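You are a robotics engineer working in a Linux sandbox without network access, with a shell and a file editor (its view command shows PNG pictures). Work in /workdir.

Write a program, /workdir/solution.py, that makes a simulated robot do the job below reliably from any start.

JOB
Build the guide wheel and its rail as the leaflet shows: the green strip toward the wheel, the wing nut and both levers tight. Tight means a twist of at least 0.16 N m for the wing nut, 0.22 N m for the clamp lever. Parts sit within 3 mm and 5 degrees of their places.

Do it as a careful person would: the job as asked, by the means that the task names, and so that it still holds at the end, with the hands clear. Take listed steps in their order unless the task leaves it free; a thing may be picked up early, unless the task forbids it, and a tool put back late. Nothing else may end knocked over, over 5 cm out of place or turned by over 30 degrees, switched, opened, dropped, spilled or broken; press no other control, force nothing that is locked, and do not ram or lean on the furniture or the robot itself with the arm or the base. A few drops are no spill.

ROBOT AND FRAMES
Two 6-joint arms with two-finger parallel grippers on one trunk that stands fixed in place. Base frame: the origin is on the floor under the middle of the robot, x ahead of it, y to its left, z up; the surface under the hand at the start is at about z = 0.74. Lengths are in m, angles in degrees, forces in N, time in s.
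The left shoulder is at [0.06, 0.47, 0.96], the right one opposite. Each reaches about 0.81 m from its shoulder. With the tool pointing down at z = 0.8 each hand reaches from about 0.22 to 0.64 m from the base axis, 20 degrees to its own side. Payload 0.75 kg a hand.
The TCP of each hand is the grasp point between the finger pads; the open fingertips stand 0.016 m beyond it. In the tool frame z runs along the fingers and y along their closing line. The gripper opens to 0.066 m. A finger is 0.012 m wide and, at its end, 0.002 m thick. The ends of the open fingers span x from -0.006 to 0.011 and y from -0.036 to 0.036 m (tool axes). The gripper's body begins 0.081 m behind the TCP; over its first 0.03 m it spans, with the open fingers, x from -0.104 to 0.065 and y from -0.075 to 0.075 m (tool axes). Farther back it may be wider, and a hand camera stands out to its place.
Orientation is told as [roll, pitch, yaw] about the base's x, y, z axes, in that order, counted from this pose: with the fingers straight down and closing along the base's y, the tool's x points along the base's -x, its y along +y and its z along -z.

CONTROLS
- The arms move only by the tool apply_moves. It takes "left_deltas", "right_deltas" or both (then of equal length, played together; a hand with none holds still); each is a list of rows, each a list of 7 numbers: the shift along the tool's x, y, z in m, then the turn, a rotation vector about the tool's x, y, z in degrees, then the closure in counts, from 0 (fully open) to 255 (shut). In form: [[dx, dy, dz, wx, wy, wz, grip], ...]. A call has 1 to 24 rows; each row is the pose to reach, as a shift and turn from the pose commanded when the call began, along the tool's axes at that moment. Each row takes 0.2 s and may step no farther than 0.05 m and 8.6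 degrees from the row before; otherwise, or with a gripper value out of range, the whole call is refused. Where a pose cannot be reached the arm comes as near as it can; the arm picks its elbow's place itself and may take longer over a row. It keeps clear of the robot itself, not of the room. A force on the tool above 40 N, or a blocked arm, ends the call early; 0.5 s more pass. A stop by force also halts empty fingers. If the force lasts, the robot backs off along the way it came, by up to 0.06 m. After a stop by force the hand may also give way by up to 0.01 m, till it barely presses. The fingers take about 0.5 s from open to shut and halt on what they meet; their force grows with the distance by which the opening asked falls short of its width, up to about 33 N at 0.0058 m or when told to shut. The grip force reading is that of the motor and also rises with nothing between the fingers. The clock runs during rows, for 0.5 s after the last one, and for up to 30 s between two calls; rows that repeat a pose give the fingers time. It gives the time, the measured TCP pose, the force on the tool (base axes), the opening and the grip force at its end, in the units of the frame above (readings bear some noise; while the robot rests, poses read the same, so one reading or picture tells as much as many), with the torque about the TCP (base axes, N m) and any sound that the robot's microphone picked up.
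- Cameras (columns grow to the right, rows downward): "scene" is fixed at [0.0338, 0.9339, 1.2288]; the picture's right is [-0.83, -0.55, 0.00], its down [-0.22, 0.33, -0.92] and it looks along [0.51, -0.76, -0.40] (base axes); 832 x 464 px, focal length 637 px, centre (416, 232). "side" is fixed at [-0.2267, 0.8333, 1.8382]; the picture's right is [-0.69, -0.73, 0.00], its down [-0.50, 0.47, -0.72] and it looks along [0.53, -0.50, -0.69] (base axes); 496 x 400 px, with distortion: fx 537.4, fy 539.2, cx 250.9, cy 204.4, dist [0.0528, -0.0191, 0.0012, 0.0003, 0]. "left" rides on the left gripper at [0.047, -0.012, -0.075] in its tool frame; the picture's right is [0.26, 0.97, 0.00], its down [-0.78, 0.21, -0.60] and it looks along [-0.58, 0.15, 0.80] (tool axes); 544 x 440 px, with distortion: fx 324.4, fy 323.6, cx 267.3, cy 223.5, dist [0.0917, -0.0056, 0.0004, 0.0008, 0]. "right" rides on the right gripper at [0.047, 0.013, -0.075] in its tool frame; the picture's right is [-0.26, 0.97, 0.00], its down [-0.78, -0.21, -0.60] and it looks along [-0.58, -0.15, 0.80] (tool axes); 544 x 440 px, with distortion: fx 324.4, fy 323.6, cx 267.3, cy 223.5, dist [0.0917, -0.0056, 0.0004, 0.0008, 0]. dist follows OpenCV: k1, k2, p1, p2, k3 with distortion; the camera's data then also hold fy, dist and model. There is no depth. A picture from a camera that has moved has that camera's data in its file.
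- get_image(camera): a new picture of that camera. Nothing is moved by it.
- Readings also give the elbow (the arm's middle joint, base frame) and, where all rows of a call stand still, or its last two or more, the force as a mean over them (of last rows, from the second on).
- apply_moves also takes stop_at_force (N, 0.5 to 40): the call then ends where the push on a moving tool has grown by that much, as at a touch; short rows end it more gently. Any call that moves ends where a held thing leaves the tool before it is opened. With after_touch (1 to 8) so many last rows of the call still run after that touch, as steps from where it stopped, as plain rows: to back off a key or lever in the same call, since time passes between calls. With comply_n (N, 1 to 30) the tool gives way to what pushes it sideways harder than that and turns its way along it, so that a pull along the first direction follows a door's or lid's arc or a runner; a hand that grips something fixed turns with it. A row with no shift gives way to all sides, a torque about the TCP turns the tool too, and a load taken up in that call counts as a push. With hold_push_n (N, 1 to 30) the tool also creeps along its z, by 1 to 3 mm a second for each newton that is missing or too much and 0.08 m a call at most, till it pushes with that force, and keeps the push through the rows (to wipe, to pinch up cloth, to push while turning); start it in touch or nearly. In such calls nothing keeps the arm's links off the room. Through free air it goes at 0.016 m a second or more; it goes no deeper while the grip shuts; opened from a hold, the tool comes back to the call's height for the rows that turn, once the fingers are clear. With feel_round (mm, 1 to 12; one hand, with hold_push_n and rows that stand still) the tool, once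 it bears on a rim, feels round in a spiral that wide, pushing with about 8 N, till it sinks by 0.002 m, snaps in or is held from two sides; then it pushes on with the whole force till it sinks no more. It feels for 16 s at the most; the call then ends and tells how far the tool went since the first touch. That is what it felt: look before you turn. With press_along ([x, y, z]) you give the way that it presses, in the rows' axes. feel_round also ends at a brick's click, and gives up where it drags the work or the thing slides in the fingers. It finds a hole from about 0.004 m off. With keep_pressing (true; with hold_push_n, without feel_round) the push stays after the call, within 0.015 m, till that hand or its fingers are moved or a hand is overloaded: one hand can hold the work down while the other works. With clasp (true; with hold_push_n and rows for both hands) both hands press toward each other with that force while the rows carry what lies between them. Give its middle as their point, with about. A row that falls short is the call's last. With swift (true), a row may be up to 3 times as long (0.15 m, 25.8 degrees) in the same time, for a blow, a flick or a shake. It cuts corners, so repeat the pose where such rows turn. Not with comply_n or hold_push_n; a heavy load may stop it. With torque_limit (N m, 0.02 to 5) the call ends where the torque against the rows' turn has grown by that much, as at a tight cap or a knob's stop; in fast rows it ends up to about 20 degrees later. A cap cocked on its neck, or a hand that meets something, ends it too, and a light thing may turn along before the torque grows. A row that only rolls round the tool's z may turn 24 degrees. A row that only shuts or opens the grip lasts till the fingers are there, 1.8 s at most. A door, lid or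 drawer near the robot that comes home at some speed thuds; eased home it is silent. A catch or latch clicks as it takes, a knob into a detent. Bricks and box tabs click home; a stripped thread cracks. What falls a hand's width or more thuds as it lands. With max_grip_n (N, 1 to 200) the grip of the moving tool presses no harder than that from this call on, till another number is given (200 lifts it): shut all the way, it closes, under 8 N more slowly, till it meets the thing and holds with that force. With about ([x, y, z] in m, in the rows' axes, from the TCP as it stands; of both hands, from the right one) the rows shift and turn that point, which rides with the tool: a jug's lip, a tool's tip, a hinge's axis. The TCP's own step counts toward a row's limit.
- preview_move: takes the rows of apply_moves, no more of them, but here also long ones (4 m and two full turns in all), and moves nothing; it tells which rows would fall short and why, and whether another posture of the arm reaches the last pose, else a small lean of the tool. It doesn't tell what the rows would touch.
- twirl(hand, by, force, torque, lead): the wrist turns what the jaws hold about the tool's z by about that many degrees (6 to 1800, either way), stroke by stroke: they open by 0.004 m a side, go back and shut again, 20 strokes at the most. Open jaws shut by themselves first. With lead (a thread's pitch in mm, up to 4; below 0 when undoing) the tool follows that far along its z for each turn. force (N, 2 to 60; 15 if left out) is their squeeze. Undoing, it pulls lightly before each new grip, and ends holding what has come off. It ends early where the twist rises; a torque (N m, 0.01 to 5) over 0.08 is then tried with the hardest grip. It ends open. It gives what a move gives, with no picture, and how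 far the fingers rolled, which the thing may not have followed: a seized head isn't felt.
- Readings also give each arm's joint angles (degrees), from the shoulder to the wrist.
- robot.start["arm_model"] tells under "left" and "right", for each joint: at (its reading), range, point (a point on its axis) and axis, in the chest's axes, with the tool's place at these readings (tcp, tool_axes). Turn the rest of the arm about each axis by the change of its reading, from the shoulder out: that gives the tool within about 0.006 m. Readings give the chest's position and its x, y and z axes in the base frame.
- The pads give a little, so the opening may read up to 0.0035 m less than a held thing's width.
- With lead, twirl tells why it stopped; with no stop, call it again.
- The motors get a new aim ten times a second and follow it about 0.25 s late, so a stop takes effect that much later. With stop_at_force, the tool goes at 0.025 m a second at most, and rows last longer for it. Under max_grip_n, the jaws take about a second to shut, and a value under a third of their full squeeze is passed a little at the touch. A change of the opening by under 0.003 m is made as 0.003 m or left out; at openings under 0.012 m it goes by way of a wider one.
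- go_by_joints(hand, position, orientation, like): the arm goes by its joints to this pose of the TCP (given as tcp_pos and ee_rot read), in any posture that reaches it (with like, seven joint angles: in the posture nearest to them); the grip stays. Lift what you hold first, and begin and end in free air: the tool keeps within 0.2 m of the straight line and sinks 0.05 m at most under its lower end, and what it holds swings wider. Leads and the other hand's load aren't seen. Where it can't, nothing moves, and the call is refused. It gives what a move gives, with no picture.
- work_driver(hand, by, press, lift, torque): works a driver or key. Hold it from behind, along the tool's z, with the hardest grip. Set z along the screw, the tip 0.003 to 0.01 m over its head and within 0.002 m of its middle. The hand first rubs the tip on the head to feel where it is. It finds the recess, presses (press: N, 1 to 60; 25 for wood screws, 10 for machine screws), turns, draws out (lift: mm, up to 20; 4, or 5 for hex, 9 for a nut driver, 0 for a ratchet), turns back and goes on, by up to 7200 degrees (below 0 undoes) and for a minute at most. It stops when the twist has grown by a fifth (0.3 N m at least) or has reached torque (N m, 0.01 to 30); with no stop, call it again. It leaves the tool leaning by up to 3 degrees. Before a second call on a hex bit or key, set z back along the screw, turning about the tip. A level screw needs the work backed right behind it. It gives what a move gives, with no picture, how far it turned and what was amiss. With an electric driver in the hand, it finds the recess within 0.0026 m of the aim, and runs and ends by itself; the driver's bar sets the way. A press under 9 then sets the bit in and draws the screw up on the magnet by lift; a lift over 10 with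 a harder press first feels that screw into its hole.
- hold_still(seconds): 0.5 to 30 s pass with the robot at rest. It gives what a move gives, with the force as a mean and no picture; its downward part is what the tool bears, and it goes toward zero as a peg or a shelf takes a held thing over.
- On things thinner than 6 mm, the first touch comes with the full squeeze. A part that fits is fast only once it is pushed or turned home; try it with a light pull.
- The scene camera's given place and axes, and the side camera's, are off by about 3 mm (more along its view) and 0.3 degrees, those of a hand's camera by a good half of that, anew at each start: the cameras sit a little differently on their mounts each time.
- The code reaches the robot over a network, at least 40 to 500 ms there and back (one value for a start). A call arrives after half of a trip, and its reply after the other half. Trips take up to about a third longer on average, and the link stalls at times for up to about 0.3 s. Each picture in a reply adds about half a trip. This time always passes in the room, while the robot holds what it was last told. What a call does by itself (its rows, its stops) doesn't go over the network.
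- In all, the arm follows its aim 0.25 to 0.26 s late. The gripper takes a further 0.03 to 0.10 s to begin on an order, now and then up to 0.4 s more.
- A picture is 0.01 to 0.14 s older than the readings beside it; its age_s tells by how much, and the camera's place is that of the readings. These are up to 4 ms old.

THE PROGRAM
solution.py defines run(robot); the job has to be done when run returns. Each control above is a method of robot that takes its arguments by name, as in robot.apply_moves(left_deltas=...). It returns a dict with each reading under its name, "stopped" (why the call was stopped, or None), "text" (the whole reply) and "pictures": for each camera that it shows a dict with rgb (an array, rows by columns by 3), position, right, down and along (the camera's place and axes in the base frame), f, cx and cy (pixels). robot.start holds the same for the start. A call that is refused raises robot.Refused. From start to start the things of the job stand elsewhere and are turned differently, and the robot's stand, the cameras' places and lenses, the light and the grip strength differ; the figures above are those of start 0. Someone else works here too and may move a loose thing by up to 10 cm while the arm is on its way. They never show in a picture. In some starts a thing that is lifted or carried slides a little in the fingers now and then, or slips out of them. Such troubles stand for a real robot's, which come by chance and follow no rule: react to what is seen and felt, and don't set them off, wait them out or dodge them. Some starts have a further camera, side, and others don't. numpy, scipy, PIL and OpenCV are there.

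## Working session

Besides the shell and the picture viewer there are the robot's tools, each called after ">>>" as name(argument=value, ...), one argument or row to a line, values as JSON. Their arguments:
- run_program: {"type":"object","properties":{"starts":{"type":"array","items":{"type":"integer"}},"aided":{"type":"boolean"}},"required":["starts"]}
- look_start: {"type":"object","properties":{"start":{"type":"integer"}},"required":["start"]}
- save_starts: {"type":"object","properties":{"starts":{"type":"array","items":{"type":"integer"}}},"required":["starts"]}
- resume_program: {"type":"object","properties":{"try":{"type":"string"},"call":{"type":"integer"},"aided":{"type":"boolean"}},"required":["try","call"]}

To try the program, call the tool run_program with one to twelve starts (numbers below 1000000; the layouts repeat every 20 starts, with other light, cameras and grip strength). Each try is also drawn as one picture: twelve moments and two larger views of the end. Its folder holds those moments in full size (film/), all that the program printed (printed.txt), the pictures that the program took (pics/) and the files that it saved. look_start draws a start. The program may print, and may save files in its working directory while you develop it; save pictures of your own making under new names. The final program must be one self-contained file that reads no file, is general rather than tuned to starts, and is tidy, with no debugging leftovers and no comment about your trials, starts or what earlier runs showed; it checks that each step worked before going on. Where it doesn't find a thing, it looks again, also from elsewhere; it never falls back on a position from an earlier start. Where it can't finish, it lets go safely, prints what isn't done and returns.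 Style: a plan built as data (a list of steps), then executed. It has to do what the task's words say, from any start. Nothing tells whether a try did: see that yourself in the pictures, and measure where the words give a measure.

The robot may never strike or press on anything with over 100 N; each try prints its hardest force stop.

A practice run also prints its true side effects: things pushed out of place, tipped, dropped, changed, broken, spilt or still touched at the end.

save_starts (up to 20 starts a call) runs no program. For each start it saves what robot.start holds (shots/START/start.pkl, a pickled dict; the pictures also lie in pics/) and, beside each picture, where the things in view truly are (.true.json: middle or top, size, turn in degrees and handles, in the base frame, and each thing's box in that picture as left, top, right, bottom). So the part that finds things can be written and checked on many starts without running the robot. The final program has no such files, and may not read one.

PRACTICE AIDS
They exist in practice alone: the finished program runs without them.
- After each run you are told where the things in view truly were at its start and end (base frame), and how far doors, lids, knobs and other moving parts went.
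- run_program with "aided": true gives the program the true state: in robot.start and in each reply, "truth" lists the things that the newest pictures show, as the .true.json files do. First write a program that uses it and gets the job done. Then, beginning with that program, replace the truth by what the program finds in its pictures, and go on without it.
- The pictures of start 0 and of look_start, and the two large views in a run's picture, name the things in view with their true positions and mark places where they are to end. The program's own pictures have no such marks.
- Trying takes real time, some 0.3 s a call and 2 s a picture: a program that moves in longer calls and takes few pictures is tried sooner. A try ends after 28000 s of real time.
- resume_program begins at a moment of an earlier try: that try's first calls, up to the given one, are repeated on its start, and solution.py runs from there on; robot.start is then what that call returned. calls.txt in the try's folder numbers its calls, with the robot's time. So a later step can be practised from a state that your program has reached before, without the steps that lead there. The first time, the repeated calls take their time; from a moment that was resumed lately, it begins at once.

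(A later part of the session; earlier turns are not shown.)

```bash
cd /workdir; cat src/c_vision.py src/d_calibration.py src/e_parts.py
```

```text
from b_arm import *  # DEV


# ---------------------------------------------------------------- pictures and edge models

# Points of one finger in tool axes, y counted from its inner face: tip corners, inner edge, outer edge.
FINGER = np.array([[8.8, 0, 15.9], [-1.0, -0.2, 15.6], [-24.3, 6.2, -50], [8.8, 1.5, 15.9], [17.8, 22.4, -30]]) * MM
RED, DARK = (1, 0, 0), (-0.4, -0.4, -0.4)
KNUCKLE = np.array([[19, 60, -60], [-28, 60, -60], [-28, 7, -60], [25, 28, -42]]) * MM


class Shot:
    """A picture with its camera's pose and lens, and the pixels that the fingers hide."""

    def __init__(self, picture, camera=None):
        self.rgb = np.ascontiguousarray(picture["rgb"])
        self.image = cv2.GaussianBlur(self.rgb.astype(np.float32), (0, 0), 0.7)
        self.hidden = np.zeros(self.rgb.shape[:2], np.uint8)
        self.focal = np.array([picture["f"], picture.get("fy", picture["f"])], float)
        self.centre = np.array([picture["cx"], picture["cy"]], float)
        self.lens = np.array(picture.get("dist", np.zeros(5)), float)
        if camera is None:
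            u, _, v = np.linalg.svd(np.array([picture["right"], picture["down"], picture["along"]], float).T)
            camera = pose(picture["position"], u @ v)
        self.camera = camera

    def project(self, points):
        """Pixels of points; those behind the camera or far aside land outside the picture."""
        local = put(inv(self.camera), points)
        xy = local[..., :2] / np.maximum(local[..., 2:], 1e-4)
        xy /= np.maximum(np.linalg.norm(xy, axis=-1, keepdims=True) / 2.5, 1)
        x, y, r = xy[..., 0], xy[..., 1], (xy ** 2).sum(-1)
        k1, k2, p1, p2, k3 = self.lens
        bent = np.stack([2 * p1 * x * y + p2 * (r + 2 * x * x), p1 * (r + 2 * y * y) + 2 * p2 * x * y], -1)
        return (xy * (1 + r * (k1 + r * (k2 + r * k3)))[..., None] + bent) * self.focal + self.centre

    def hide_fingers(self, tool, opening):
        for side in (1, -1):
            corners = (np.vstack([FINGER, KNUCKLE]) + [0, opening / 2, 0]) * [1, side, 1]
            steps = np.linspace(0, 1, 12)[:, None, None, None]
            pixels = self.project(put(tool, corners * steps + corners[:, None] * (1 - steps)))
            cv2.fillConvexPoly(self.hidden, cv2.convexHull(pixels.reshape(-1, 2).round().astype(np.int32)), 1)
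        self.hidden = cv2.dilate(self.hidden, np.ones((7, 7), np.uint8))

    def colours(self, pixels):
        """Colours at a two-dimensional array of pixels, and which of them are in view."""
        u, v = pixels[..., 0].astype(np.float32), pixels[..., 1].astype(np.float32)
        return (cv2.remap(self.image, u, v, cv2.INTER_LINEAR, borderMode=cv2.BORDER_REPLICATE),
                cv2.remap(self.hidden, u, v, cv2.INTER_NEAREST, borderValue=1) == 0)

    def edges_near(self, pixels, normals, keys, sigma):
        """Offsets along the normals to the places where the key colours fall off, and how clear they are."""
        span = np.ceil(3 * sigma.max()) + 2
        steps = np.arange(-span, span + 0.1, 0.5)
        lines = pixels[:, None] + steps[:, None] * normals[:, None]
        aside = 1.5 * normals[:, None, ::-1] * [1, -1]
        colour, seen = self.colours(lines)
        colour = (colour + self.colours(lines + aside)[0] + self.colours(lines - aside)[0]) / 3
        level = np.einsum("nlc,nc->nl", colour, keys)
        fall, steps = level[:, :-2] - level[:, 2:], steps[2:-2]
        before, here, after = fall[:, :-2], fall[:, 1:-1], fall[:, 2:]
        peak = (here >= before) & (here > after) & (here > 1.5) & seen[:, 1:-3] & seen[:, 3:-1]
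        merit = peak * here * np.exp(-0.5 * (steps / (1.5 * sigma[:, None])) ** 2)
        best = np.arange(len(pixels)), merit.argmax(1)
        a, b, c = before[best], here[best], after[best]
        offset = steps[best[1]] + 0.25 * (a - c) / np.minimum(a - 2 * b + c, -1e-6)
        found = merit[best] > 0
        return np.where(found, offset, 0), found * np.minimum(b / 8, 1)


def circle(radius, corners=72):
    a = np.arange(corners) * 2 * np.pi / corners
    return radius * np.c_[np.cos(a), np.sin(a)]


def rectangle(x0, x1, y0, y1):
    return np.array([[x0, y0], [x1, y0], [x1, y1], [x0, y1]], float)


class Prism:
    """A convex outline (mm, anticlockwise) drawn out along z, perhaps with bevelled rims and a bore.

    lines maps the names of the edges worth matching to colour weights that make the prism the brighter side.
    """

    def __init__(self, corners, low, high, lines=None, bore=0, bevel=0, crease=90, at=np.eye(4)):
        self.corners = np.array(corners, float) * MM
        self.low, self.high, self.bore, self.bevel = low * MM, high * MM, bore * MM, bevel * MM
        self.keys = {name: key for names, key in (lines or {}).items() for name in names.split()}
        self.crease, self.at = crease * DEG, at
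        sides = np.roll(self.corners, -1, 0) - self.corners
        self.outward = unit(sides)[:, ::-1] * [1, -1]
        self.ends = np.r_[0, np.cumsum(np.linalg.norm(sides, axis=1))]
        skin = self.skin(2 * MM)
        self.centre, self.half = (skin.max(0) + skin.min(0)) / 2, (skin.max(0) - skin.min(0)) / 2 + 2 * MM

    def distance(self, points):
        """How far points lie outside the prism; below zero inside it."""
        points = put(inv(self.at), points)
        aside = (points[:, :2] @ self.outward.T - (self.outward * self.corners).sum(1)).max(1)
        if self.bore:
            aside = np.maximum(aside, self.bore - np.hypot(points[:, 0], points[:, 1]))
        beyond = np.maximum(points[:, 2] - self.high, self.low - points[:, 2])
        return np.hypot(np.maximum(aside, 0), np.maximum(beyond, 0)) + np.minimum(np.maximum(aside, beyond), 0)

    def skin(self, spacing):
        """Points on the upper and lower outline."""
        base = self.contour(spacing)[0]
        return put(self.at, np.vstack([np.c_[base, np.full(len(base), z)] for z in (self.low, self.high)]))

    def hides(self, points, eye):
        """Which points are hidden from the eye by this prism."""
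        points, eye = put(inv(self.at), points), put(inv(self.at), eye)
        rays = eye - points
        normals = np.vstack([np.c_[self.outward, np.zeros(len(self.outward))], UP, -UP])
        room = np.r_[(self.outward * self.corners).sum(1), self.high, -self.low] - 0.2 * MM - points @ normals.T
        rate = rays @ normals.T + 1e-12
        enter = np.where(rate < 0, room / rate, 0).max(1)
        leave = np.where(rate > 0, room / rate, 1).min(1)
        radii = [np.linalg.norm((points + t[:, None] * rays)[:, :2], axis=1) for t in (enter, leave)]
        return (enter < leave) & (np.maximum(*radii) > self.bore)

    def contour(self, spacing):
        """Evenly spaced points round the outline, and the outward normals there."""
        count = max(int(self.ends[-1] / spacing), 24)
        way = (np.arange(count) + 0.5) * self.ends[-1] / count
        closed = np.vstack([self.corners, self.corners[:1]])
        points = np.stack([np.interp(way, self.ends, column) for column in closed.T], 1)
        return points, self.outward[np.searchsorted(self.ends, way) - 1]

    def edges(self, eye, spacing):
        """Rows of point, direction (with the prism on its left) and colour key, for the edges that face the eye."""
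        eye = put(inv(self.at), eye)
        ring = circle(1, max(int(2 * np.pi * self.bore / spacing), 20))
        contours = [(*self.contour(spacing), ("rim", "crease", "foot")), (self.bore * ring, -ring, ("bore", "bore", ""))]
        found = []
        for (base, outward, names), (cap, up) in itertools.product(contours, ((self.high, 1), (self.low, -1))):
            facing, above = ((eye[:2] - base) * outward).sum(1), up * (eye[2] - cap)
            view, along = np.arctan2(facing, above), up * np.c_[-outward[:, 1], outward[:, 0], 0 * facing]
            kinds = ((view + np.pi / 2, (above > 0) & (facing < 0), along),
                     (0 * view + self.crease, (above > 0) & (facing > 0), along),
                     (view - np.pi / 2, (above < 0) & (facing > 0), -along))
            for name, (slope, shown, directions) in zip(names, kinds):
                inset = self.bevel * (np.c_[np.sin(slope), np.cos(slope)] - 1)
                points = np.c_[base + inset[:, :1] * outward, cap + up * inset[:, 1]]
                found.append((name, points[shown], directions[shown]))
        front = 1 * (((eye[:2] - self.corners) * self.outward).sum(1) > 0)
        count = max(int((self.high - self.low) / spacing), 3)
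        heights = np.linspace(self.low + self.bevel, self.high - self.bevel, 2 * count + 1)[1::2]
        changes = np.roll(front, 1) - front
        for i in np.flatnonzero(changes):
            points = np.c_[np.tile(self.corners[i], (count, 1)), heights]
            found.append(("sides", points, np.tile(changes[i] * UP, (count, 1))))
        return np.vstack([np.zeros((0, 9))] + [
            np.c_[put(self.at, points), directions @ self.at[:3, :3].T, np.tile(self.keys[name], (len(points), 1))]
            for name, points, directions in found if name in self.keys])


def outline(shape, T, eye, others=()):
    """Edge points, directions and key colours of a shape at pose T, without what it or other things hide."""
    local = put(inv(T), eye)
    found = []
    for prism in shape:
        rows = prism.edges(local, 0.015 * np.linalg.norm(local))
        for other in shape:
            if other is not prism:
                rows = rows[~other.hides(rows[:, :3], local)]
        found.append(rows)
    rows = np.vstack(found)
    rows = np.c_[put(T, rows[:, :3]), rows[:, 3:6] @ T[:3, :3].T, rows[:, 6:]]
    for other_shape, place in others:
        for prism in other_shape:
            rows = rows[~prism.hides(put(inv(place), rows[:, :3]), put(inv(place), eye))]
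    return rows[:, :3], rows[:, 3:6], rows[:, 6:]


def match(shot, points, directions, keys, sigma):
    """For the model points in view: which they are, pixels per metre across the edge, offsets and weights."""
    pixels = shot.project(points)
    seen = np.flatnonzero(shot.colours(pixels[None])[1][0]) if len(points) else []
    if len(seen) == 0:
        return np.zeros(0, int), np.zeros((0, 3)), np.zeros(0), np.zeros(0)
    pixels = pixels[seen]
    slopes = (shot.project(points[seen, None] + 1e-5 * np.eye(3)) - pixels[:, None]) / 1e-5
    normals = unit(np.einsum("nk,nkp->np", directions[seen], slopes))[:, ::-1] * [-1, 1]
    offset, clear = shot.edges_near(pixels, normals, keys[seen], np.full(len(seen), float(sigma)))
    return seen, np.einsum("np,nkp->nk", normals, slopes), offset, clear / (1 + (offset / sigma) ** 2) ** 2


class Fit:
    """The pose of a shape that matches a picture best, given a guess and its covariance."""

    def __init__(self, shot, shape, guess, covariance, search, others=(), start=None):
        self.pose, prior = guess if start is None else start, np.linalg.inv(covariance)
        for sigma in np.r_[np.geomspace(max(search, 1), 1, 2 + int(2.5 * np.log(max(search, 1)))), 0.8]:
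            points, directions, keys = outline(shape, self.pose, shot.camera[:3, 3], others)
            seen, slopes, offset, weight = match(shot, points, directions, keys, sigma)
            J = np.c_[np.cross(points[seen] - self.pose[:3, 3], slopes), slopes]
            weighted = J.T * weight / max(sigma, 1) ** 2
            self.information = weighted @ J
            self.covariance = np.linalg.inv(self.information + prior)
            step = self.covariance @ (weighted @ offset + prior @ twist_to(self.pose, guess))
            self.pose = twisted(self.pose, step)
        self.count, self.support = len(seen), weight.sum()
        self.score = self.support / max(self.count, 12)
from c_vision import *  # DEV


# ---------------------------------------------------------------- calibration on the base plate

BENCH = 0.74
# The plate's frame stands on the bench under the axle, with x toward the studs.
PLATE = [Prism(rectangle(-34.5, 134.3, -149.4, 149.4), 0, 10, {"rim crease": RED}, bevel=1.5)]


class FingerEdges:
    """The edges of both open fingers, in the tool's frame."""

    def edges(self, eye, spacing):
        found = []
        for side in (1, -1):
            a, b, inner, c, outer = (FINGER + [0, JAW / 2, 0]) * [1, side, 1]
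            for start, end, count in ((a, b, 6), (b, inner, 20), ((c + outer) / 2, c, 12)):
                points = start + np.outer((np.arange(count) + 0.5) / count, end - start)
                found.append(np.c_[points, np.tile([*side * unit(end - start), *DARK], (count, 1))])
        return np.vstack(found)


def overhead(shot, xs, ys, z):
    """The picture laid on a level plane: colours, and what is in view, by x and y."""
    grid = np.stack([*np.meshgrid(xs, ys, indexing="ij"), np.full((len(xs), len(ys)), z)], -1)
    return shot.colours(shot.project(grid))


def bench_coloured(colour):
    red, green, blue = np.moveaxis(colour, -1, 0)
    return (red < 0.86 * green) & (blue > 0.82 * green) & (blue < 1.2 * green)


def pale_patch(shot, inside, around, near=None):
    """Merit and rough pose of a pale rectangle with bench round it; both are given as x0, x1, y0, y1 in mm."""
    xs, ys = np.arange(0.1, 1.1, 0.004), np.arange(-0.6, 0.6, 0.004)
    colour, seen = overhead(shot, xs, ys, BENCH + 10 * MM)
    pale = (colour[..., 0] > 0.87 * colour[..., 1]) & (colour[..., 2] > 0.7 * colour[..., 1]) & (colour.sum(-1) > 200)
    evidence = ((1.0 * pale - bench_coloured(colour)) * seen).astype(np.float32)
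    cells = np.stack([*np.mgrid[-66:67, -66:67], np.zeros((133, 133))], -1) * 4
    best = (-np.inf, np.eye(4))
    for yaw in np.arange(-30, 31, 3) * DEG:
        x, y, _ = np.moveaxis(cells @ rz(yaw), -1, 0)
        core, whole = [(x > x0) & (x < x1) & (y > y0) & (y < y1) for x0, x1, y0, y1 in (inside, around)]
        weights = (core / core.sum() - (whole & ~core) / (whole & ~core).sum()) / 2
        merit = cv2.filter2D(evidence, -1, weights.astype(np.float32), borderType=cv2.BORDER_CONSTANT)
        if near is not None:
            merit *= np.hypot(xs[:, None] - near[0], ys - near[1]) < near[2]
        i, j = np.unravel_index(merit.argmax(), merit.shape)
        if merit[i, j] > best[0]:
            best = merit[i, j], pose([xs[i], ys[j], BENCH], rz(yaw))
    return best


def plate_guess(shot, near=None):
    return pale_patch(shot, (-35, 135, -150, 150), (-59, 159, -174, 174), near)


def leaflet_guess(shot, plate):
    """Merit and pose of the middle of the leaflet's lower edge."""
    return pale_patch(shot, (0, 20, -210, 210), (-24, 20, -250, 250), (*put(plate, [0.27, 0, 0])[:2], 0.18))


class Calibration:
    """Estimates the errors of both arms and the plate's pose together, from all sightings."""

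    def __init__(self, arms, plate):
        self.arms, self.first_guess = arms, plate
        size = len(UNKNOWN)
        self.slots = {side: slice(i * size, (i + 1) * size) for i, side in enumerate(HANDS)}
        self.prior = np.r_[UNKNOWN, UNKNOWN, 10 * DEG, 0.05, 0.05, 0.01]
        self.values = np.zeros(len(self.prior))
        self.covariance = np.diag(self.prior ** 2)
        self.sightings = []

    @property
    def plate(self):
        return twisted(self.first_guess, np.r_[0, 0, self.values[-4:]])

    def view(self, arm, q):
        """The camera's pose, the thing that it is checked on, and how their mismatch varies with the unknowns."""
        J = np.zeros((6, len(self.values)))
        if q is None:
            J[:, self.slots[arm.side]][:, 10:] = carried(-arm.mount[:3, 3])
            return arm.mount, np.eye(4), J, spread(0.05, 0.15)
        camera, by_errors, by_joints = arm.camera_at(q)
        across = carried(self.plate[:3, 3] - camera[:3, 3])
        J[:, self.slots[arm.side]], J[2:, -4:] = across @ by_errors, -np.eye(4)
        scatter = by_joints @ by_joints.T * (0.03 * DEG) ** 2 + spread(0.03, 0.1)
        return camera, self.plate, J, across @ scatter @ across.T

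    def doubt(self, arm, q):
        """Covariance of the plate's pose as the camera would see it."""
        _, _, J, scatter = self.view(arm, q)
        return J @ self.covariance @ J.T + scatter

    def add(self, arm, q, camera, fit):
        """Takes in a sighting of the plate at joint readings q, or of the fingers if q is None."""
        noise = np.linalg.inv(fit.information + np.linalg.inv(spread(20, 100)))
        self.sightings.append((arm, q, inv(camera) @ fit.pose, noise))
        for turn in range(5):
            H, b = np.diag(self.prior ** -2), -self.values / self.prior ** 2
            for arm, q, relative, noise in self.sightings:
                camera, thing, J, scatter = self.view(arm, q)
                miss, weight = twist_to(thing, camera @ relative), np.linalg.inv(noise + scatter)
                if turn > 1:
                    weight /= 1 + miss @ weight @ miss / 20
                H, b = H + J.T @ weight @ J, b - J.T @ weight @ miss
            self.covariance = np.linalg.inv(H)
            self.values = self.values + self.covariance @ b
            for side, slot in self.slots.items():
                self.arms[side].errors = self.values[slot]

    def check_fingers(self, arm, picture):
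        shot = Shot(picture, arm.mount)
        fit = Fit(shot, [FingerEdges()], np.eye(4), self.doubt(arm, None), 12)
        if fit.score > 0.5:
            self.add(arm, None, shot.camera, fit)
        return fit

    def check_plate(self, arm, shot, others=()):
        doubt = self.doubt(arm, arm.q)
        fit = Fit(shot, PLATE, self.plate, doubt, np.clip(1500 * np.sqrt(np.trace(doubt[3:, 3:])), 3, 16), others)
        if fit.score < 0.7:
            again = Fit(shot, PLATE, self.plate, doubt, 12, others, plate_guess(shot, (*self.plate[:2, 3], 0.1))[1])
            fit = again if again.support > fit.support else fit
        if fit.score > 0.65 and fit.count > 40:
            self.add(arm, arm.q.copy(), shot.camera, fit)
        return fit
from d_calibration import *  # DEV


# ---------------------------------------------------------------- the parts

FACE, SILHOUETTE = "rim crease bore", "rim foot sides"
SCARLET, BLUE = (0.8, -0.8, 0), (0, -1.1, 0.85)
WING = [[10, 4.4], [23.6, 10.4], [23.6, 22.8], [21.1, 24.8], [4, 16.9]]
HOLE = 0.115

# Each frame stands in the middle of the part's underside, as it is fitted.
SHAPES = {
    "bush": [Prism(circle(15.85), 0, 14.2, {"crease bore": RED, "rim": (0.6, 0, -0.6), "foot sides": (0, 0, -1)}, 6.45, 1)],
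    "disc": [Prism(circle(79.8), 0, 3.5, {"rim crease": RED}, 6.3, 0.5),
             Prism(circle(33.8), 3.5, 6, None, 6.3),
             Prism(circle(15), 6, 50, {"crease bore": RED}, 6.3, 0.7)],
    "tyre": [Prism(circle(53.8), 0, 35.8, {SILHOUETTE: (0.7, 0, -0.7), "bore": RED}, 35.4, 3.6, 57)],
    "hub": [Prism(circle(35.2), 0, 20, {"foot sides": RED}, 16.4, 1),
            Prism(circle(44.2), 20, 24, {"rim crease": RED}, 16.4, 0.7),
            Prism(circle(25.9), 24, 37.2, {FACE: RED}, 16.4, 0.7)],
    "bearing": [Prism(circle(15.7), 0, 15.9, {FACE: RED}, 6.4, 0.8),
                Prism(circle(13.4), 16.1, 16.2, {FACE: (-1, 0, 0)}, 8.9)],
    "spacer": [Prism(circle(11.9), 0, 11.9, {"crease bore": (1.5, 0, 0), SILHOUETTE: (0, -0.6, -0.6)}, 6.3, 0.7)],
    "nut": [Prism(circle(12), 0, 15.4, {SILHOUETTE: SCARLET, "crease bore": RED}, 4.1, 0.7),
            *[Prism(WING, -3, 3, {SILHOUETTE: SCARLET}, 0, 1, at=pose(R=rz(a) @ rx(np.pi / 2))) for a in (0, np.pi)]],
    "sleeve": [Prism(circle(16.35), 0, 42, {FACE: RED}, 4.6, 0.8)],
    "rail": [Prism(rectangle(-149.8, 149.8, -13.2, 12.8), 0, 15.8, {"rim crease": RED}, 0, 0.7),
             Prism([[-149.8, 12.8], [149.8, 12.8], [134.3, 21.8], [-134.3, 21.8]], 0, 15.4, {SILHOUETTE: (0, 0.8, -1)}),
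             *[Prism(circle(5.6), 15.7, 15.8, {"bore": RED}, 4.6, at=pose([x, 0, 0])) for x in (HOLE, -HOLE)]],
    "lever": [Prism(circle(15.8), 0, 16, {SILHOUETTE: BLUE}, 4.2, 1),
              Prism(circle(14), 16, 42.9, {SILHOUETTE: BLUE}, 0, 4.5),
              Prism([[6, -9.1], [61.3, -5.6], [61.3, 5.6], [6, 9.1]], 34.1, 42.9, {SILHOUETTE: BLUE}, 0, 1.5)],
}
# How a lever lies on its side, with the handle along x.
LYING = pose([0, 0, 0.0175], rx(95 * DEG) @ rz(-7 * DEG))
```

```bash
cd /workdir; cat src/f_room.py src/g_planner.py
```

```text
from e_parts import *  # DEV


# ---------------------------------------------------------------- room for the hand

def block(x0, x1, y0, y1, z0, z1, spacing=16):
    """Points on the faces of a box that is given in mm."""
    axes = [np.linspace(a, b, int((b - a) / spacing) + 2) for a, b in ((x0, x1), (y0, y1), (z0, z1))]
    grid = np.stack(np.meshgrid(*axes), -1).reshape(-1, 3)
    return grid[((grid == grid.min(0)) | (grid == grid.max(0))).any(1)] * MM


def finger_skin():
    """Points on one finger in tool axes, y counted from its inner face."""
    depth = np.r_[0, 3, 6:50:5, 56:96:10]
    x0, x1 = np.maximum(-1 - 0.36 * depth, -28), np.minimum(8.8 + 0.22 * depth, 25)
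    thickness = np.minimum(1.8 + 0.46 * depth, 42)
    return np.vstack([np.c_[x0 + (x1 - x0) * across, thickness * out, 15.9 - depth]
                      for across in (0, 0.25, 0.5, 0.75, 1) for out in (0, 1)]) * MM


FINGER_SKIN = finger_skin()
BODY = np.vstack([block(-26, 26, -72, 72, -100, -78), block(-28, 28, -38, 38, -230, -100),
                  block(-112, -28, -24, 24, -140, -92), block(26, 52, -24, 24, -100, -88)])
CAMERA_BOX = block(-10, 10, -10, 10, -20, 0, 10)
BODY_MARGIN = 4 * MM

POSTS = {"axle": np.array([0, 0, 128]) * MM, "left": np.array([105.1, 115.1, 81]) * MM,
         "right": np.array([105.1, -115.1, 81]) * MM}
FIXTURES = [*PLATE, Prism(circle(15, 12), 10, 24), Prism(circle(6, 12), 24, 109), Prism(circle(4.1, 12), 109, 128),
            *[Prism(circle(4.1, 12), 10, 81, at=pose(POSTS[side] * [1, 1, 0])) for side in HANDS]]
LEAFLET = [Prism([[-12, 0], [200, 0], [150, 280], [115, 280]], -240, 240, at=pose(R=rx(np.pi / 2)))]
STAND = [Prism(rectangle(-300, 205, -700, 700), 0, 835)]
BENCH_TOP = np.array([[-0.19, -0.68], [0.5, 0.68]])


class Thing:
    """A part, where it was last seen, and whether it has been fitted."""

    def __init__(self, kind, T):
        self.kind, self.pose, self.fitted = kind, T, False
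        self.shape = SHAPES[kind]
        self.skin = np.vstack([prism.skin(6 * MM) for prism in self.shape])

    @property
    def middle(self):
        return put(self.pose, (self.skin.min(0) + self.skin.max(0)) / 2)


def hand_skin(arm, opening):
    """Points on a hand in tool axes, and the room that each should be given."""
    finger = FINGER_SKIN + [0, opening / 2, 0]
    points = np.vstack([finger, finger * [1, -1, 1], BODY, put(arm.mount, CAMERA_BOX)])
    return points, BODY_MARGIN * (np.arange(len(points)) >= 2 * len(finger))


def gap(points, solids, margins=0.0, enough=0.03):
    """The least distance of points from solids, as far as it is under enough."""
    margins = np.broadcast_to(margins, len(points))
    low, high, least = points.min(0), points.max(0), enough
    for shape, T in solids:
        for prism in shape:
            centre, half = put(T, prism.centre), np.abs(T[:3, :3]) @ prism.half + max(least, 0) + BODY_MARGIN
            if (centre - half < high).all() and (centre + half > low).all():
                near = (np.abs(points - centre) < half).all(1)
                if near.any():
                    least = min(least, (prism.distance(put(inv(T), points[near])) - margins[near]).min())
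    return least


class Room:
    """What stands on and round the bench."""

    def __init__(self, plate, leaflet):
        self.plate, self.leaflet, self.things = plate, leaflet, []

    def parts(self, *left_out):
        return [(thing.shape, thing.pose) for thing in self.things if thing not in left_out]

    def solids(self, *left_out):
        return [(FIXTURES, self.plate), (LEAFLET, self.leaflet), (STAND, np.eye(4)), *self.parts(*left_out)]

    def over(self, post, height):
        """The point on a post's axis at a height above the bench."""
        return put(self.plate, [*POSTS[post][:2], height])

    def on_bench(self, points, inset=0.0):
        local = put(inv(self.plate), points)[..., :2]
        return ((local > BENCH_TOP[0] + inset) & (local < BENCH_TOP[1] - inset)).all()

    def clearance(self, skin, tool, solids, enough=0.01):
        """A hand's distance from the solids and the bench."""
        points = put(tool, skin[0])
        return gap(points, solids, skin[1], min((points[:, 2] - skin[1]).min() - self.plate[2, 3], enough))
from f_room import *  # DEV
from collections import namedtuple  # DEV


# ---------------------------------------------------------------- choosing grasps

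PAD = np.array([3, 0, 6]) * MM
Grasp = namedtuple("Grasp", "hold width opening cost family")
Place = namedtuple("Place", "kind post seat")
Move = namedtuple("Move", "arm grasp goal")


def pinch(height, azimuth, lean, aside=0):
    """The tool's pose in a part's frame, with the middle of the pads at a height (mm) on its axis or beside it."""
    R = leaning(azimuth * DEG, lean * DEG)
    return pose(UP * height * MM + R @ ([0, aside * MM, 0] - PAD), R)


def grasps(width, heights, leans, best, azimuths=None, aside=(0,), play=(26, 12), frame=np.eye(4), toll=0,
           lenience=15, fits=True):
    """Pinches of a part, the first heights and plays being the better; those that fit it alike share a family."""
    return [Grasp(frame @ pinch(height, azimuth, lean, offset), width * MM, min((width + room) * MM, JAW),
                  toll + 0.6 * i + 1.2 * j + ((lean - best) / lenience) ** 2,
                  fits and (height, lean, offset, azimuths and azimuth))
            for i, height in enumerate(heights) for j, room in enumerate(play) for lean in leans
            for offset in aside for azimuth in azimuths or range(0, 360, 10)]


LEANS = range(15, 56, 5)
ENDWAYS = (-20, -10, 0, 10, 20, 160, 170, 180, 190, 200)
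SIDEWAYS = rx(-np.pi / 2)
GRASPS = {
    "bush": grasps(31.7, [14, 16], LEANS, 30),
    "disc": grasps(30, [38, 45], LEANS, 25),
    "tyre": grasps(18.4, [28, 33, 38], LEANS, 30, aside=(-44.6, 44.6), play=[18]),
    "hub": grasps(51.8, [38], LEANS, 25, play=[14]),
    "bearing": grasps(31.4, [20], LEANS, 25),
    "spacer": grasps(23.8, [13.5], LEANS, 25),
    "nut": grasps(24, [13.5], LEANS, 20, ENDWAYS)
    + grasps(47.2, [25], range(0, 51, 10), 10, (90, 270), play=[18], toll=1, fits=False)
    + [grasp for x in (-18, 18) for grasp in grasps(6, [23], range(0, 51, 10), 10, ENDWAYS, play=[14],
                                                    frame=pose([x * MM, 0, 0]), toll=2, fits=False)],
    "sleeve": grasps(32.7, [28, 38], LEANS, 25),
    "rail": grasps(35, [14], range(0, 51, 10), 10, (0, 180), frame=pose([0, 4.3 * MM, 0]), fits=False),
    "lever": grasps(31.6, [10], range(45, 61, 5), 50, [-90], play=[18])
    + [grasp for side in (1, -1) for rise in (0, 4) for skew in (0, -10, 10, -20, 20) for grasp in grasps(
        30 + abs(skew) / 4, [0, -5, 5], side * np.arange(35, 146, 5), 85 * side, [-90 * side], lenience=30,
        frame=pose([0, rise * MM, 16 * MM], ry(skew * DEG)), toll=rise / 4 + abs(skew) / 12, fits=False)]
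    + grasps(43, [0, 5], range(0, 56, 5), 10, ENDWAYS, frame=pose([0, 0, 21.5 * MM], SIDEWAYS), toll=0.5, fits=False)
    + grasps(9, [5, 9], range(0, 56, 5), 10, ENDWAYS, frame=pose([0.032, 0, 0.0385], SIDEWAYS), toll=1.5, fits=False),
}
WEIGHTS = {"disc": 5.0, "tyre": 2.0, "hub": 1.0, "sleeve": 1.0, "rail": 3.3}
THREADED = ("nut", "lever")
HOVER = 22 * MM
DETOUR = 2.5


def backed(T, distance):
    return T @ pose([0, 0, -distance])


def approach(tool):
    """The poses by which the open hand comes to a grasp; it looks from the first."""
    return [backed(raised(tool, 14 * MM), 60 * MM), raised(tool, 14 * MM), tool]


def let_go(grasp):
    """The opening that frees a part."""
    return min(grasp.opening, grasp.width + max((grasp.opening - grasp.width) / 2, 9 * MM))


def strain(q):
    """How awkward postures are: stretched out, with a straight wrist, twisted far or near a joint's end."""
    beyond = np.maximum(q - JOINT_HIGH, JOINT_LOW - q).max(-1) / DEG
    _, _, elbow, twist, bend, roll = np.moveaxis(q / DEG, -1, 0)
    cost = ((np.minimum(elbow + 55, 0) / 11) ** 2 + (np.minimum(np.abs(bend) - 28, 0) / 14) ** 2
            + 0.6 * (twist / 90) ** 2 + 0.3 * (roll / 120) ** 2 + (np.maximum(beyond + 8, 0) / 4) ** 2)
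    return np.where(beyond < -0.5, cost, np.inf)


def follow(arm, poses):
    """Strain and first joint readings of the easier way through poses, for one run of poses or many."""
    q = postures(arm.shoulder, np.array(poses), REACH) - arm.errors[:6]
    smooth = (np.abs(np.diff(q, axis=0)) < 50 * DEG).all((0, -1))
    cost = np.where(smooth, strain(q).max(0), np.inf)
    return cost.min(-1), np.take_along_axis(q[0], cost.argmin(-1)[..., None, None], -2)[..., 0, :]


def cheapest(options, extra, bound=np.inf):
    """The least total cost and its option, of (cost, option) pairs whose extra cost is worked out on demand."""
    best = (bound, None)
    for cost, option in sorted(options, key=lambda pair: pair[0]):
        if cost >= best[0]:
            break
        total = cost + extra(option)
        if total < best[0]:
            best = total, option
    return best


class Planner:
    """Finds an arm, a grasp and, where need be, a stop on the bench that get a part to its place."""

    def __init__(self, room, arms, thing, ahead=()):
        self.room, self.thing = room, thing
        self.solids = room.solids(thing) + list(ahead)
        self.arms, self.grasps = list(arms.values()), GRASPS[thing.kind]
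        self.holds = np.array([grasp.hold for grasp in self.grasps])
        self.tolls = np.array([grasp.cost for grasp in self.grasps])
        self.known = {}

    def remembered(self, key, work):
            self.known[key] = work()

    def crowding(self, arm, poses, opening, solids):
        """The cost of passing close to things with the hand; what lies under it may be closer."""
        skin, least = hand_skin(arm, opening), np.inf
        for tool in poses:
            least = min(least, self.room.clearance(skin, raised(tool, 3 * MM), solids))
            if least < 2 * MM:
                return np.inf
        return (max(6 * MM - least, 0) / (2 * MM)) ** 2

    def strains(self, T):
        """The strain of every grasp on the part at pose T, by arm and grasp."""
        def work():
            tools = T @ self.holds
            level = (tools[:, 2, 2] < -0.45) & (np.abs(tools[:, 2, 1]) < 0.25)
            costs = np.full((len(self.arms), len(tools)), np.inf)
            for row, arm in zip(costs, self.arms):
                row[level] = follow(arm, approach(tools[level]))[0] + 10 * tools[level, 2, 1] ** 2
            return costs
        return self.remembered(T.tobytes(), work)

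    def best_grasp(self, costs, poses, bound=np.inf):
        """The cheapest arm and grasp, once the room for the hand at the part's poses is counted too."""
        def crowding(i):
            arm, grasp, total = self.arms[i[0]], self.grasps[i[1]], 0
            for T in poses:
                total += total < np.inf and self.remembered((*i, T.tobytes()), lambda: self.crowding(
                    arm, approach(T @ grasp.hold)[::-1], grasp.opening, [(self.thing.shape, T), *self.solids]))
            return total

        cost, i = cheapest([(costs[i], i) for i in zip(*np.nonzero(costs < bound))], crowding, bound)
        if i is None:
            return np.inf, None
        return cost, Move(self.arms[i[0]], self.grasps[i[1]], poses[1] if len(poses) > 1 else None)

    def fitting(self, arm, place, grasp):
        """Cost and seated pose of the best way down a post."""
        goals = np.array([pose(self.room.over(place.post, place.seat), rz(a * DEG)) for a in range(0, 360, 10)])
        tools, tip = goals @ grasp.hold, POSTS[place.post][2] - place.seat
        last = raised(tools, tip - 4 * MM) if place.kind in THREADED else tools
        poses = np.array([raised(tools, tip + HOVER), raised(tools, tip), *approach(last)[::-1]])
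        cost, i = cheapest(zip(follow(arm, poses)[0], range(len(goals))),
                           lambda i: self.crowding(arm, poses[2:, i], let_go(grasp), self.solids))
        return cost, None if i is None else goals[i]

    def onward(self, T, place):
        """Rough costs of going from pose T straight to a place, by arm and grasp."""
        def far_end(arm, grasp):
            return self.remembered((arm.side, grasp.family, place), lambda: self.fitting(arm, place, grasp)[0])

        far_ends = self.remembered(place, lambda: np.array(
            [[far_end(arm, grasp) if grasp.family else np.inf for grasp in self.grasps] for arm in self.arms]))
        return self.tolls + self.strains(T) + far_ends

    def across(self, goal):
        """Rough costs of laying the part down at goal, by arm and grasp."""
        return self.tolls + self.strains(self.thing.pose) + self.strains(goal)

    def taking(self):
        return self.best_grasp(self.tolls + self.strains(self.thing.pose), [self.thing.pose])

    def direct(self, place):
        return self.best_grasp(self.onward(self.thing.pose, place), [self.thing.pose])

    def spots(self):
        """Poses on the bench where the part, lying as it does, has room all round."""
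        thing = self.thing
        turns = range(0, 360, 30) if thing.kind in THREADED or tilt_of(thing.pose) > 0.5 else range(0, 360, 90)
        resting = moved(thing.pose, [*-thing.middle[:2], 0])
        for x, y, turn in itertools.product((-0.125, -0.04, 0.05), np.arange(-0.48, 0.49, 0.06), turns):
            T = pose([*put(self.room.plate, [x, y, 0])[:2], 0], rz(turn * DEG)) @ resting
            points = put(T, thing.skin[::3])
            if self.room.on_bench(points) and gap(points, self.solids, enough=0.02) >= 0.02:
                yield T

    def staging(self, goals, onward, bound=np.inf):
        """The best move that lays the part at one of the goals, counting what onward says of the next move."""
        best = (bound, None)
        options = [(self.across(T).min() + onward(T).min(), i, T) for i, T in enumerate(goals)]
        for rough, _, T in sorted(options):
            if rough >= best[0] - 0.3:
                break
            later = self.best_grasp(onward(T), [T], best[0] - self.across(T).min())[0]
            cost, move = self.best_grasp(self.across(T), [self.thing.pose, T], best[0] - later)
            if move:
                best = later + cost, move
        return best if best[1] else (np.inf, None)

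    def next_move(self, place):
        """A move straight to the place, or else one that leaves the part better placed on the bench."""
        best = self.direct(place)
        if best[0] > DETOUR + 1:
            cost, move = self.staging(list(self.spots()), lambda T: self.onward(T, place), best[0] - DETOUR)
            best = (cost + DETOUR, move) if move else best
        return best
```

```bash
cd /workdir; for f in xp xq pt pt2 top viz pv sheet; do echo "#### $f"; cat dev/$f.py; done; cat solution.py
```

```text
#### xp
"experiment helpers"
from harness import *
from d_calibration import *
import json,os
def snap(arm):
    arm.rig.call('hold_still',seconds=0.5)
    p=arm.rig.call('get_image',camera=arm.side)['pictures'][arm.side]
    sh=Shot(p,arm.camera_at(arm.q)[0]); sh.hide_fingers(arm.tool,arm.opening); sh.picture=p; sh.tool=arm.tool; sh.q=arm.q.copy(); sh.side=arm.side; sh.opening=arm.opening
    return sh
def bearing_of(arm,p): d=p[:2]-arm.shoulder[:2]; return np.arctan2(d[1],d[0])
def viewpoint(arm,target,az,lean,roll,dist,ray=(-.36,0,.93)):
    R=leaning(bearing_of(arm,target)+az*DEG,lean*DEG)@rz(roll*DEG)
    return pose(target-R@(arm.mount[:3,3]*[1,0,1]+dist*unit(ray)),R)
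def goto(arm,T):
    arm.go(arm.joints_for(T,arm.q))
def park(arm): goto(arm,pose([.3,arm.sign*.45,1.0],TOOL_DOWN))
VIEWS=[(0,10,0,.38),(55,25,0,.34),(-55,25,0,.34),(0,30,70,.33),(0,30,-70,.33),(0,40,0,.34),(30,35,-30,.3),(-30,35,30,.3)]
def calibrate(rig):
    st=rig.robot.start; cal=Calibration(rig.arms,plate_guess(Shot(st['pictures']['scene']))[1]); o=[]
    for h,arm in rig.arms.items(): cal.check_fingers(arm,st['pictures'][h])
    park(rig.arms['right'])
    for h,arm in rig.arms.items():
        for v in VIEWS:
            T=viewpoint(arm,put(cal.plate,[.05,0,0]),*v); T=raised(T,max(0,.935-T[2,3]))
            for k in range(8):
                if arm.solutions(T): break
                T=moved(T,-.02*unit((T[:3,3]-arm.shoulder)*[1,1,0]))
            else: o.append('skip'); continue
            goto(arm,T); f=cal.check_plate(arm,snap(arm)); o.append('%.2f/%d'%(f.score,f.count))
        park(arm)
    print(*o); print(cal.plate[:3,3]*1e3,yaw_of(cal.plate)/DEG)
    return cal
class Counting:
    def __init__(s,robot,n=0): s.__dict__.update(r=robot,n=n,start=robot.start,Refused=robot.Refused,last=None)
    def __getattr__(s,name):
        def f(**k):
            s.n+=1; r=getattr(s.r,name)(**k)
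            if 'left_tcp_pos' in r: s.last=r
            return r
        return f
def checkpoint(rig,name,**things):
    r=rig.robot; rig.call('hold_still',seconds=.5); rig.robot=None
    pickle.dump((r.n,rig,things),open(name+'.pkl','wb')); rig.robot=r; print('checkpoint',name,'call',r.n)
def restore(robot,path):
    n,rig,things=pickle.load(open('/workdir/runs/'+path+'.pkl','rb')); rig.robot=Counting(robot,n); return rig,things
def truth(layout):
    T={}
    for t in json.load(open(f'/workdir/shots/{layout%20}/pics/000_scene.true.json'))['things']: T.setdefault(t['name'].split()[-1],[]).append(t)
    return T
def layout(): return int(os.path.basename(os.getcwd()).split('start')[1].split('_')[0])
#### xq
from xp import *
from e_parts import *
from viz import draw,sheet,save
G0=np.array([0,0,6*MM])
def rep(arm,tag,goal=None):
    r=arm.rig.robot.last; h=arm.side; T=arm.tool
    print('%-10s'%tag,'n%d t%.0f'%(arm.rig.robot.n,r['clock']),'tcp',(T[:3,3]*1e3).round(1),'' if goal is None else 'err %s %s'%((twist_to(goal,T)[3:]*1e3).round(1),(twist_to(goal,T)[:3]/DEG).round(1)),'F',r[h+'_force'],'T',r[h+'_torque'],'w',r[h+'_grip_width'],r[h+'_finger_force'],r['stopped'] or '',r.get('sound',''),r.get('sounds',''))
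def tguess(cal,t):
    plate=cal.plate; a=yaw_of(plate); g=np.round((rz(-a)@plate[:3,3]-[.03,.04,0])/.05)*.05+[.03,.04,0]; c=put(plate,np.array(t['centre'])-g); c[2]=plate[2,3]
    T=pose(c,rz(t['yaw']*DEG+a))
    if t['name'].endswith('lever'): T=T@pose([-.023,.0215,0])@LYING
    return T
PICS=[]
def see(arm,name,T,cov,search,others=()):
    sh=snap(arm); f=Fit(sh,SHAPES[name],T,cov,search,others); PICS.append(draw(sh,[(SHAPES[name],f.pose)],1)); tw=twist_to(T,f.pose)
    print('   see',name,'%.2f/%d'%(f.score,f.count),(tw[:3]/DEG).round(1),(tw[3:]*1e3).round(1),'sd',(np.sqrt(np.diag(f.covariance))[3:]*1e3).round(2)); return f
def dump(cols=4):
    if PICS: sheet(PICS,cols,'sheet.png')
def back(T,d): return T@pose([0,0,-d])
def travel(arm,T,z=.95):
    now=arm.tool_at(arm.aim)
    if now[2,3]<z-.01:
        U=raised(now,z-now[2,3])
        arm.slide(U,40*MM)
    U=raised(T,max(0,z-T[2,3])); goto(arm,U)
    if U[2,3]>T[2,3]+1e-6: arm.slide(T,30*MM)
def pick(arm,name,T,R,point,opening=JAW,G=G0,sym=True):
    grasp=lambda T:pose(put(T,point)-R@G,R) if not sym else pose(T[:3,3]+point-R@G,R)
    travel(arm,back(grasp(T),.07))
    T=see(arm,name,T,spread([.3,.3,5] if name!='lever' else 3,[4,4,1.5]),10).pose
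    if opening<JAW: arm.jaws(opening)
    g=grasp(T); arm.slide(raised(g,.012),15*MM); arm.settle(g); arm.slide(g,4*MM); rep(arm,'at grasp',g)
    arm.jaws(0); rep(arm,'shut',g); held=inv(arm.tool)@T
    c=put(inv(arm.tool),put(g,G)); held[1,3]-=c[1]
    arm.slide(raised(g,.05),10*MM); rep(arm,'lifted',raised(g,.05))
    arm.held=held; recheck(arm,name)
def recheck(arm,name):
    arm.rig.call('hold_still',seconds=.5)
    B=np.kron(np.eye(2),arm.tool[:3,:3]); f=see(arm,name,arm.tool@arm.held,B@spread([1,2,1],[1.5,.7,1.5])@B.T,6); arm.held=inv(arm.tool)@f.pose
    print('   held',(arm.held[:3,3]*1e3).round(1),'tilt',(f.pose[:2,2]/DEG).round(1))
def placed(arm,target,az):
    "tool pose that holds the part upright at target with the tool pointing toward az"
    H=inv(arm.held); d=H[:2,1]; return pose(target,rz(az+np.pi/2-np.arctan2(d[1],d[0])))@H
def insert(arm,name,post,tip,seat,az,bias=np.zeros(3),release=True,opening=JAW):
    g=lambda z:placed(arm,post+UP*z+bias,az)
    travel(arm,g(tip+.03),.97); recheck(arm,name); pt=arm.held[:3,3]
    arm.slide(g(tip+.008),8*MM); arm.settle(g(tip),point=pt); rep(arm,'above',g(tip))
    z=tip+.008
    for z2 in [z for z in (tip-.006,tip-.016,tip-.028,tip-.05,tip-.08) if z>seat+.004]+[seat-.003]:
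        arm.slide(g(z2),4*MM); rep(arm,'z %.0f'%(z2*1e3),g(z2))
        if arm.tool[2,3]-g(z2)[2,3]>.012: break
    print('   part at',(put(arm.tool,pt)-post)*1e3)
    see(arm,name,arm.tool@arm.held,spread(2,2),6)
    if release:
        arm.load=0; arm.jaws(opening); rep(arm,'open'); arm.slide(back(raised(g(seat),.01),.05),10*MM); rep(arm,'away')
        f=see(arm,name,pose(post+UP*seat,(g(seat)@arm.held)[:3,:3]),spread(1,2),8)
def turn(arm,g,a0,a1,dz=0,step=6,**k):
    n=int(abs(a1-a0)/step)+1
    return arm.play([g(a,z) for a,z in zip(np.linspace(a0,a1,n+1)[1:],np.linspace(0,dz,n+1)[1:])],**k)
#### pt
from viz import *
from g_planner import *
from cam import start
from xp import truth
def world(i):
    st=start(i); rig=Rig(Fake(st)); sh=Shot(st['pictures']['scene']); ax=pickle.load(open('/workdir/dev/axles.pkl','rb'))[i]
    ax=np.round((ax-[.03,.04])/.05)*.05+[.03,.04]
    try: L=pickle.load(open(f'/tmp/leaf{i}.pkl','rb'))
    except OSError: L=leaflet_guess(sh,plate_guess(sh)[1])[1]; pickle.dump(L,open(f'/tmp/leaf{i}.pkl','wb'))
    room=Room(pose([*ax,BENCH]),L)
    for k,ts in truth(i).items():
        for t in ts:
            if k=='leaflet': continue
            T=pose([*t['centre'][:2],BENCH],rz(t['yaw']*DEG))
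            if k=='lever' and t['centre'][2]>.755: T=T@pose([-.023,.0215,0.001])@LYING@pose(R=rz(9*DEG))
            elif k=='lever': T=T@pose([-.023,.0215,0])@LYING
            room.things.append(Thing(k,T))
    return rig,room
PLACES=[Place(k,p,z*MM) for k,p,z in [('bush','axle',24),('disc','axle',38),('tyre','axle',41.3),('hub','axle',57),('bearing','axle',88),('spacer','axle',104),('nut','axle',117),
 ('sleeve','left',10),('sleeve','right',10),('lever','left',68),('lever','right',68)]]
if __name__=='__main__':
  for i in map(int,sys.argv[1:]):
    rig,room=world(i); o=[]; t0=time.time()
    for p in PLACES:
        if p==PLACES[-2]:
            r=[t for t in room.things if t.kind=='rail'][0]; r.pose=room.plate@pose([.1051,0,.052],rz(90*DEG))
        res=[(Planner(room,rig.arms,t).next_move(p),t) for t in room.things if t.kind==p.kind and not t.fitted]
        (c,m),t=min(res,key=lambda r:r[0][0]); s=p.kind[:3]+' '
        if m and m.goal is not None:
            t.pose=m.goal; s+='%.1f%s>(%.0f,%.0f) '%(c,m.arm.side[0],*put(inv(room.plate),t.middle)[:2]*100); c,m=Planner(room,rig.arms,t).next_move(p)
        o.append(s+('%.1f%s%d'%(c,m.arm.side[0],m.grasp.family[1] if m.goal is None else -1) if m else '--'))
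        t.pose=pose(room.over(p.post,p.seat)); t.fitted=True
    print(i,*o,'%.0fs'%(time.time()-t0),sep='|')
#### pt2
from pt import *
for i in range(20):
    rig,room=world(i); o=[]
    for t in room.things:
        pl=Planner(room,rig.arms,t); c,m=pl.easiest_taking()
        if c>2.2:
            tk=pl.takings(t.pose); d=min(np.hypot(*(t.middle-a.shoulder)[:2]) for a in rig.arms.values())
            why={}
            for cc,mm in tk[:100]:
                sk=hand_skin(mm.arm,mm.grasp.opening); g={}
                for nm,s in [('fix',room.solids()[0]),('leaf',room.solids()[1])]+[(x.kind+('*' if x is t else ''),(x.shape,x.pose)) for x in room.things]:
                    v=min(gap(put(raised(p,3*MM),sk[0]),[s],sk[1]) for p in approach(t.pose@mm.grasp.hold))
                    if v<2*MM: why[nm]=why.get(nm,0)+1
            o.append(('' if not m else '%s %s '%(m.arm.side,(m.joints/DEG).round()))+'%s %.1f d=%.3f n=%d %s %s'%(t.kind,c,d,len(tk),(put(inv(room.plate),t.pose[:3,3])[:2]*1e3).round(),why))
    print(i,*o,sep=' | ')
#### top
from pt import *
def topview(room,arms,tools=(),s=700,x0=.2,x1=.95,y0=-.7,y1=.7):
    im=np.full((int((x1-x0)*s),int((y1-y0)*s),3),40,np.uint8); px=lambda P:np.c_[(y1-P[:,1])*s,(x1-P[:,0])*s].astype(np.int32)
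    for shape,T in room.solids():
        for p in shape: cv2.polylines(im,[cv2.convexHull(px(put(T,p.skin(2*MM))))],True,(200,200,200),1)
    for a in arms.values():
        for r in (.6,.7,.73): cv2.circle(im,tuple(px(a.shoulder[None])[0]),int(r*s),(90,90,0),1)
    for arm,T,o in tools:
        for u in px(put(T,hand_skin(arm,o)[0])): cv2.circle(im,tuple(u),1,(0,255,255),-1)
    return im
if __name__=='__main__':
    ims=[]
    for i in map(int,sys.argv[1:]):
        rig,room=world(i); im=topview(room,rig.arms,s=680); cv2.putText(im,str(i),(5,25),0,1,(255,0,255),2); ims.append(im)
    sheet(ims,2)
#### viz
from harness import *
from c_vision import *
import glob,os,json
from cam import load,save
def draw(shot,items,s=2,sigma=1):
    im=cv2.resize(shot.rgb,None,fx=s,fy=s,interpolation=cv2.INTER_CUBIC)
    for shape,T in items:
        P,D,K=outline(shape,T,shot.camera[:3,3]); seen,sl,off,w=match(shot,P,D,K,sigma)
        for p,ww in zip(shot.project(P[seen]),w): cv2.circle(im,tuple(((p+.5)*s*16-8).astype(int)),16,(0,255,255) if ww>.3 else (255,0,255),-1,cv2.LINE_AA,4)
    return im
def sheet(ims,cols,name='/workdir/out/a.png'):
    ims=list(ims)
    while len(ims)%cols: ims.append(ims[0]*0)
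    save(name,np.vstack([np.hstack(ims[k:k+cols]) for k in range(0,len(ims),cols)]))
def picfiles(run): return [f for f in sorted(glob.glob(f'/workdir/runs/{run}/pics/*.png'),key=lambda x:int(os.path.basename(x).split('_')[0])) if not os.path.basename(f).startswith('000_')]
class Fake:
    Refused=Exception
    def __init__(s,start): s.start=start
#### pv
from viz import *
from d_calibration import *
def shots(runs=('012_start0','012_start3','012_start6')):
    out=[]
    for r in runs:
        plate,S=pickle.load(open(f'/workdir/runs/{r}/parts.pkl','rb'))
        for name,t,d in S:
            sh=Shot(d['picture'],d['camera']); sh.hide_fingers(d['tool'],d['opening']); sh.name=name; sh.t=t; sh.run=r; sh.tool=d['tool']
            a=yaw_of(plate); c=rz(a)@np.array(t['centre'])
            g=np.round((rz(-a)@plate[:3,3]-[.03,.04,0])/.05)*.05+[.03,.04,0]; c=put(plate,np.array(t['centre'])-g); c[2]=plate[2,3]-.002
            sh.guess=pose(c,rz(t['yaw']*DEG+a)); out.append(sh)
    return out
def crop(sh,im,c,r,s,size=360):
    u=sh.project(c); h=r*324/np.linalg.norm(c-sh.camera[:3,3])*1.1
    k=size/(2*h*s); M=np.array([[k,0,size/2-k*(u[0]+.5)*s],[0,k,size/2-k*(u[1]+.5)*s]])
    return cv2.warpAffine(im,M,(size,size),flags=cv2.INTER_CUBIC)
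#### sheet
import sys,cv2,glob,numpy as np,os
# sheet.py rundir [first last] [cols] [scale]
d=sys.argv[1]; a=int(sys.argv[2]) if len(sys.argv)>2 else 0; b=int(sys.argv[3]) if len(sys.argv)>3 else 999
cols=int(sys.argv[4]) if len(sys.argv)>4 else 4; sc=float(sys.argv[5]) if len(sys.argv)>5 else 1
f=[x for x in sorted(glob.glob(d+'/pics/*.png'),key=lambda x:int(os.path.basename(x).split('_')[0])) if not os.path.basename(x).startswith('000_')][a:b]
ims=[]
for k,x in enumerate(f):
    im=cv2.imread(x)
    if im.shape[1]!=544: im=cv2.resize(im,(544,int(544*im.shape[0]/im.shape[1])),interpolation=cv2.INTER_AREA); im=np.vstack([im,np.zeros((440-im.shape[0],544,3),np.uint8)])
    im=cv2.resize(im,None,fx=sc,fy=sc,interpolation=cv2.INTER_AREA)
    cv2.putText(im,f'{a+k}:'+os.path.basename(x)[:-4],(4,16),0,0.55,(0,255,255),1); ims.append(im)
while len(ims)%cols: ims.append(ims[0]*0)
cv2.imwrite('/workdir/out/a.png',np.vstack([np.hstack(ims[k:k+cols]) for k in range(0,len(ims),cols)]))
print(len(f))
import sys; sys.path.insert(0,'/workdir/dev')
from xq import *
def run(robot):
    rig,th=restore(robot,'016_start6/tight'); cal=th['cal']; axle=cal.plate[:3,3]; arm=rig.arms['left']
    def tz(): return arm.torque@arm.tool[:3,2]
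    r=rig.call('get_image',camera='scene'); t=r.get('truth'); print([x for x in (t['things'] if isinstance(t,dict) else t) if 'nut' in x['name']], [k for k in t] if isinstance(t,dict) else '')
    def nut():
        t=rig.call('get_image',camera='scene')['truth']; return [(x['yaw'],x['centre'][2]) for x in (t['things'] if isinstance(t,dict) else t) if 'nut' in x['name']]
    arm.roll(-15*DEG); arm.jaws(JAW); arm.roll(-180*DEG); arm.jaws(.033)
    for i in range(26):
        s=arm.roll(3*DEG,1.5*DEG); r=rig.robot.last
        print('%.1f %.1f'%(arm.aim[5]/DEG,arm.q[5]/DEG),'tz %.2f'%tz(),r['left_force'],r['left_grip_width'],r['left_finger_force'],s,nut(),(arm.tool[:3,3]*1e3).round(1),[l for l in r['text'].split('\n') if 'sound' in l or 'heard' in l or 'crack' in l])
        if abs(tz())>1.5: break
    print(r['text'][:300])
```

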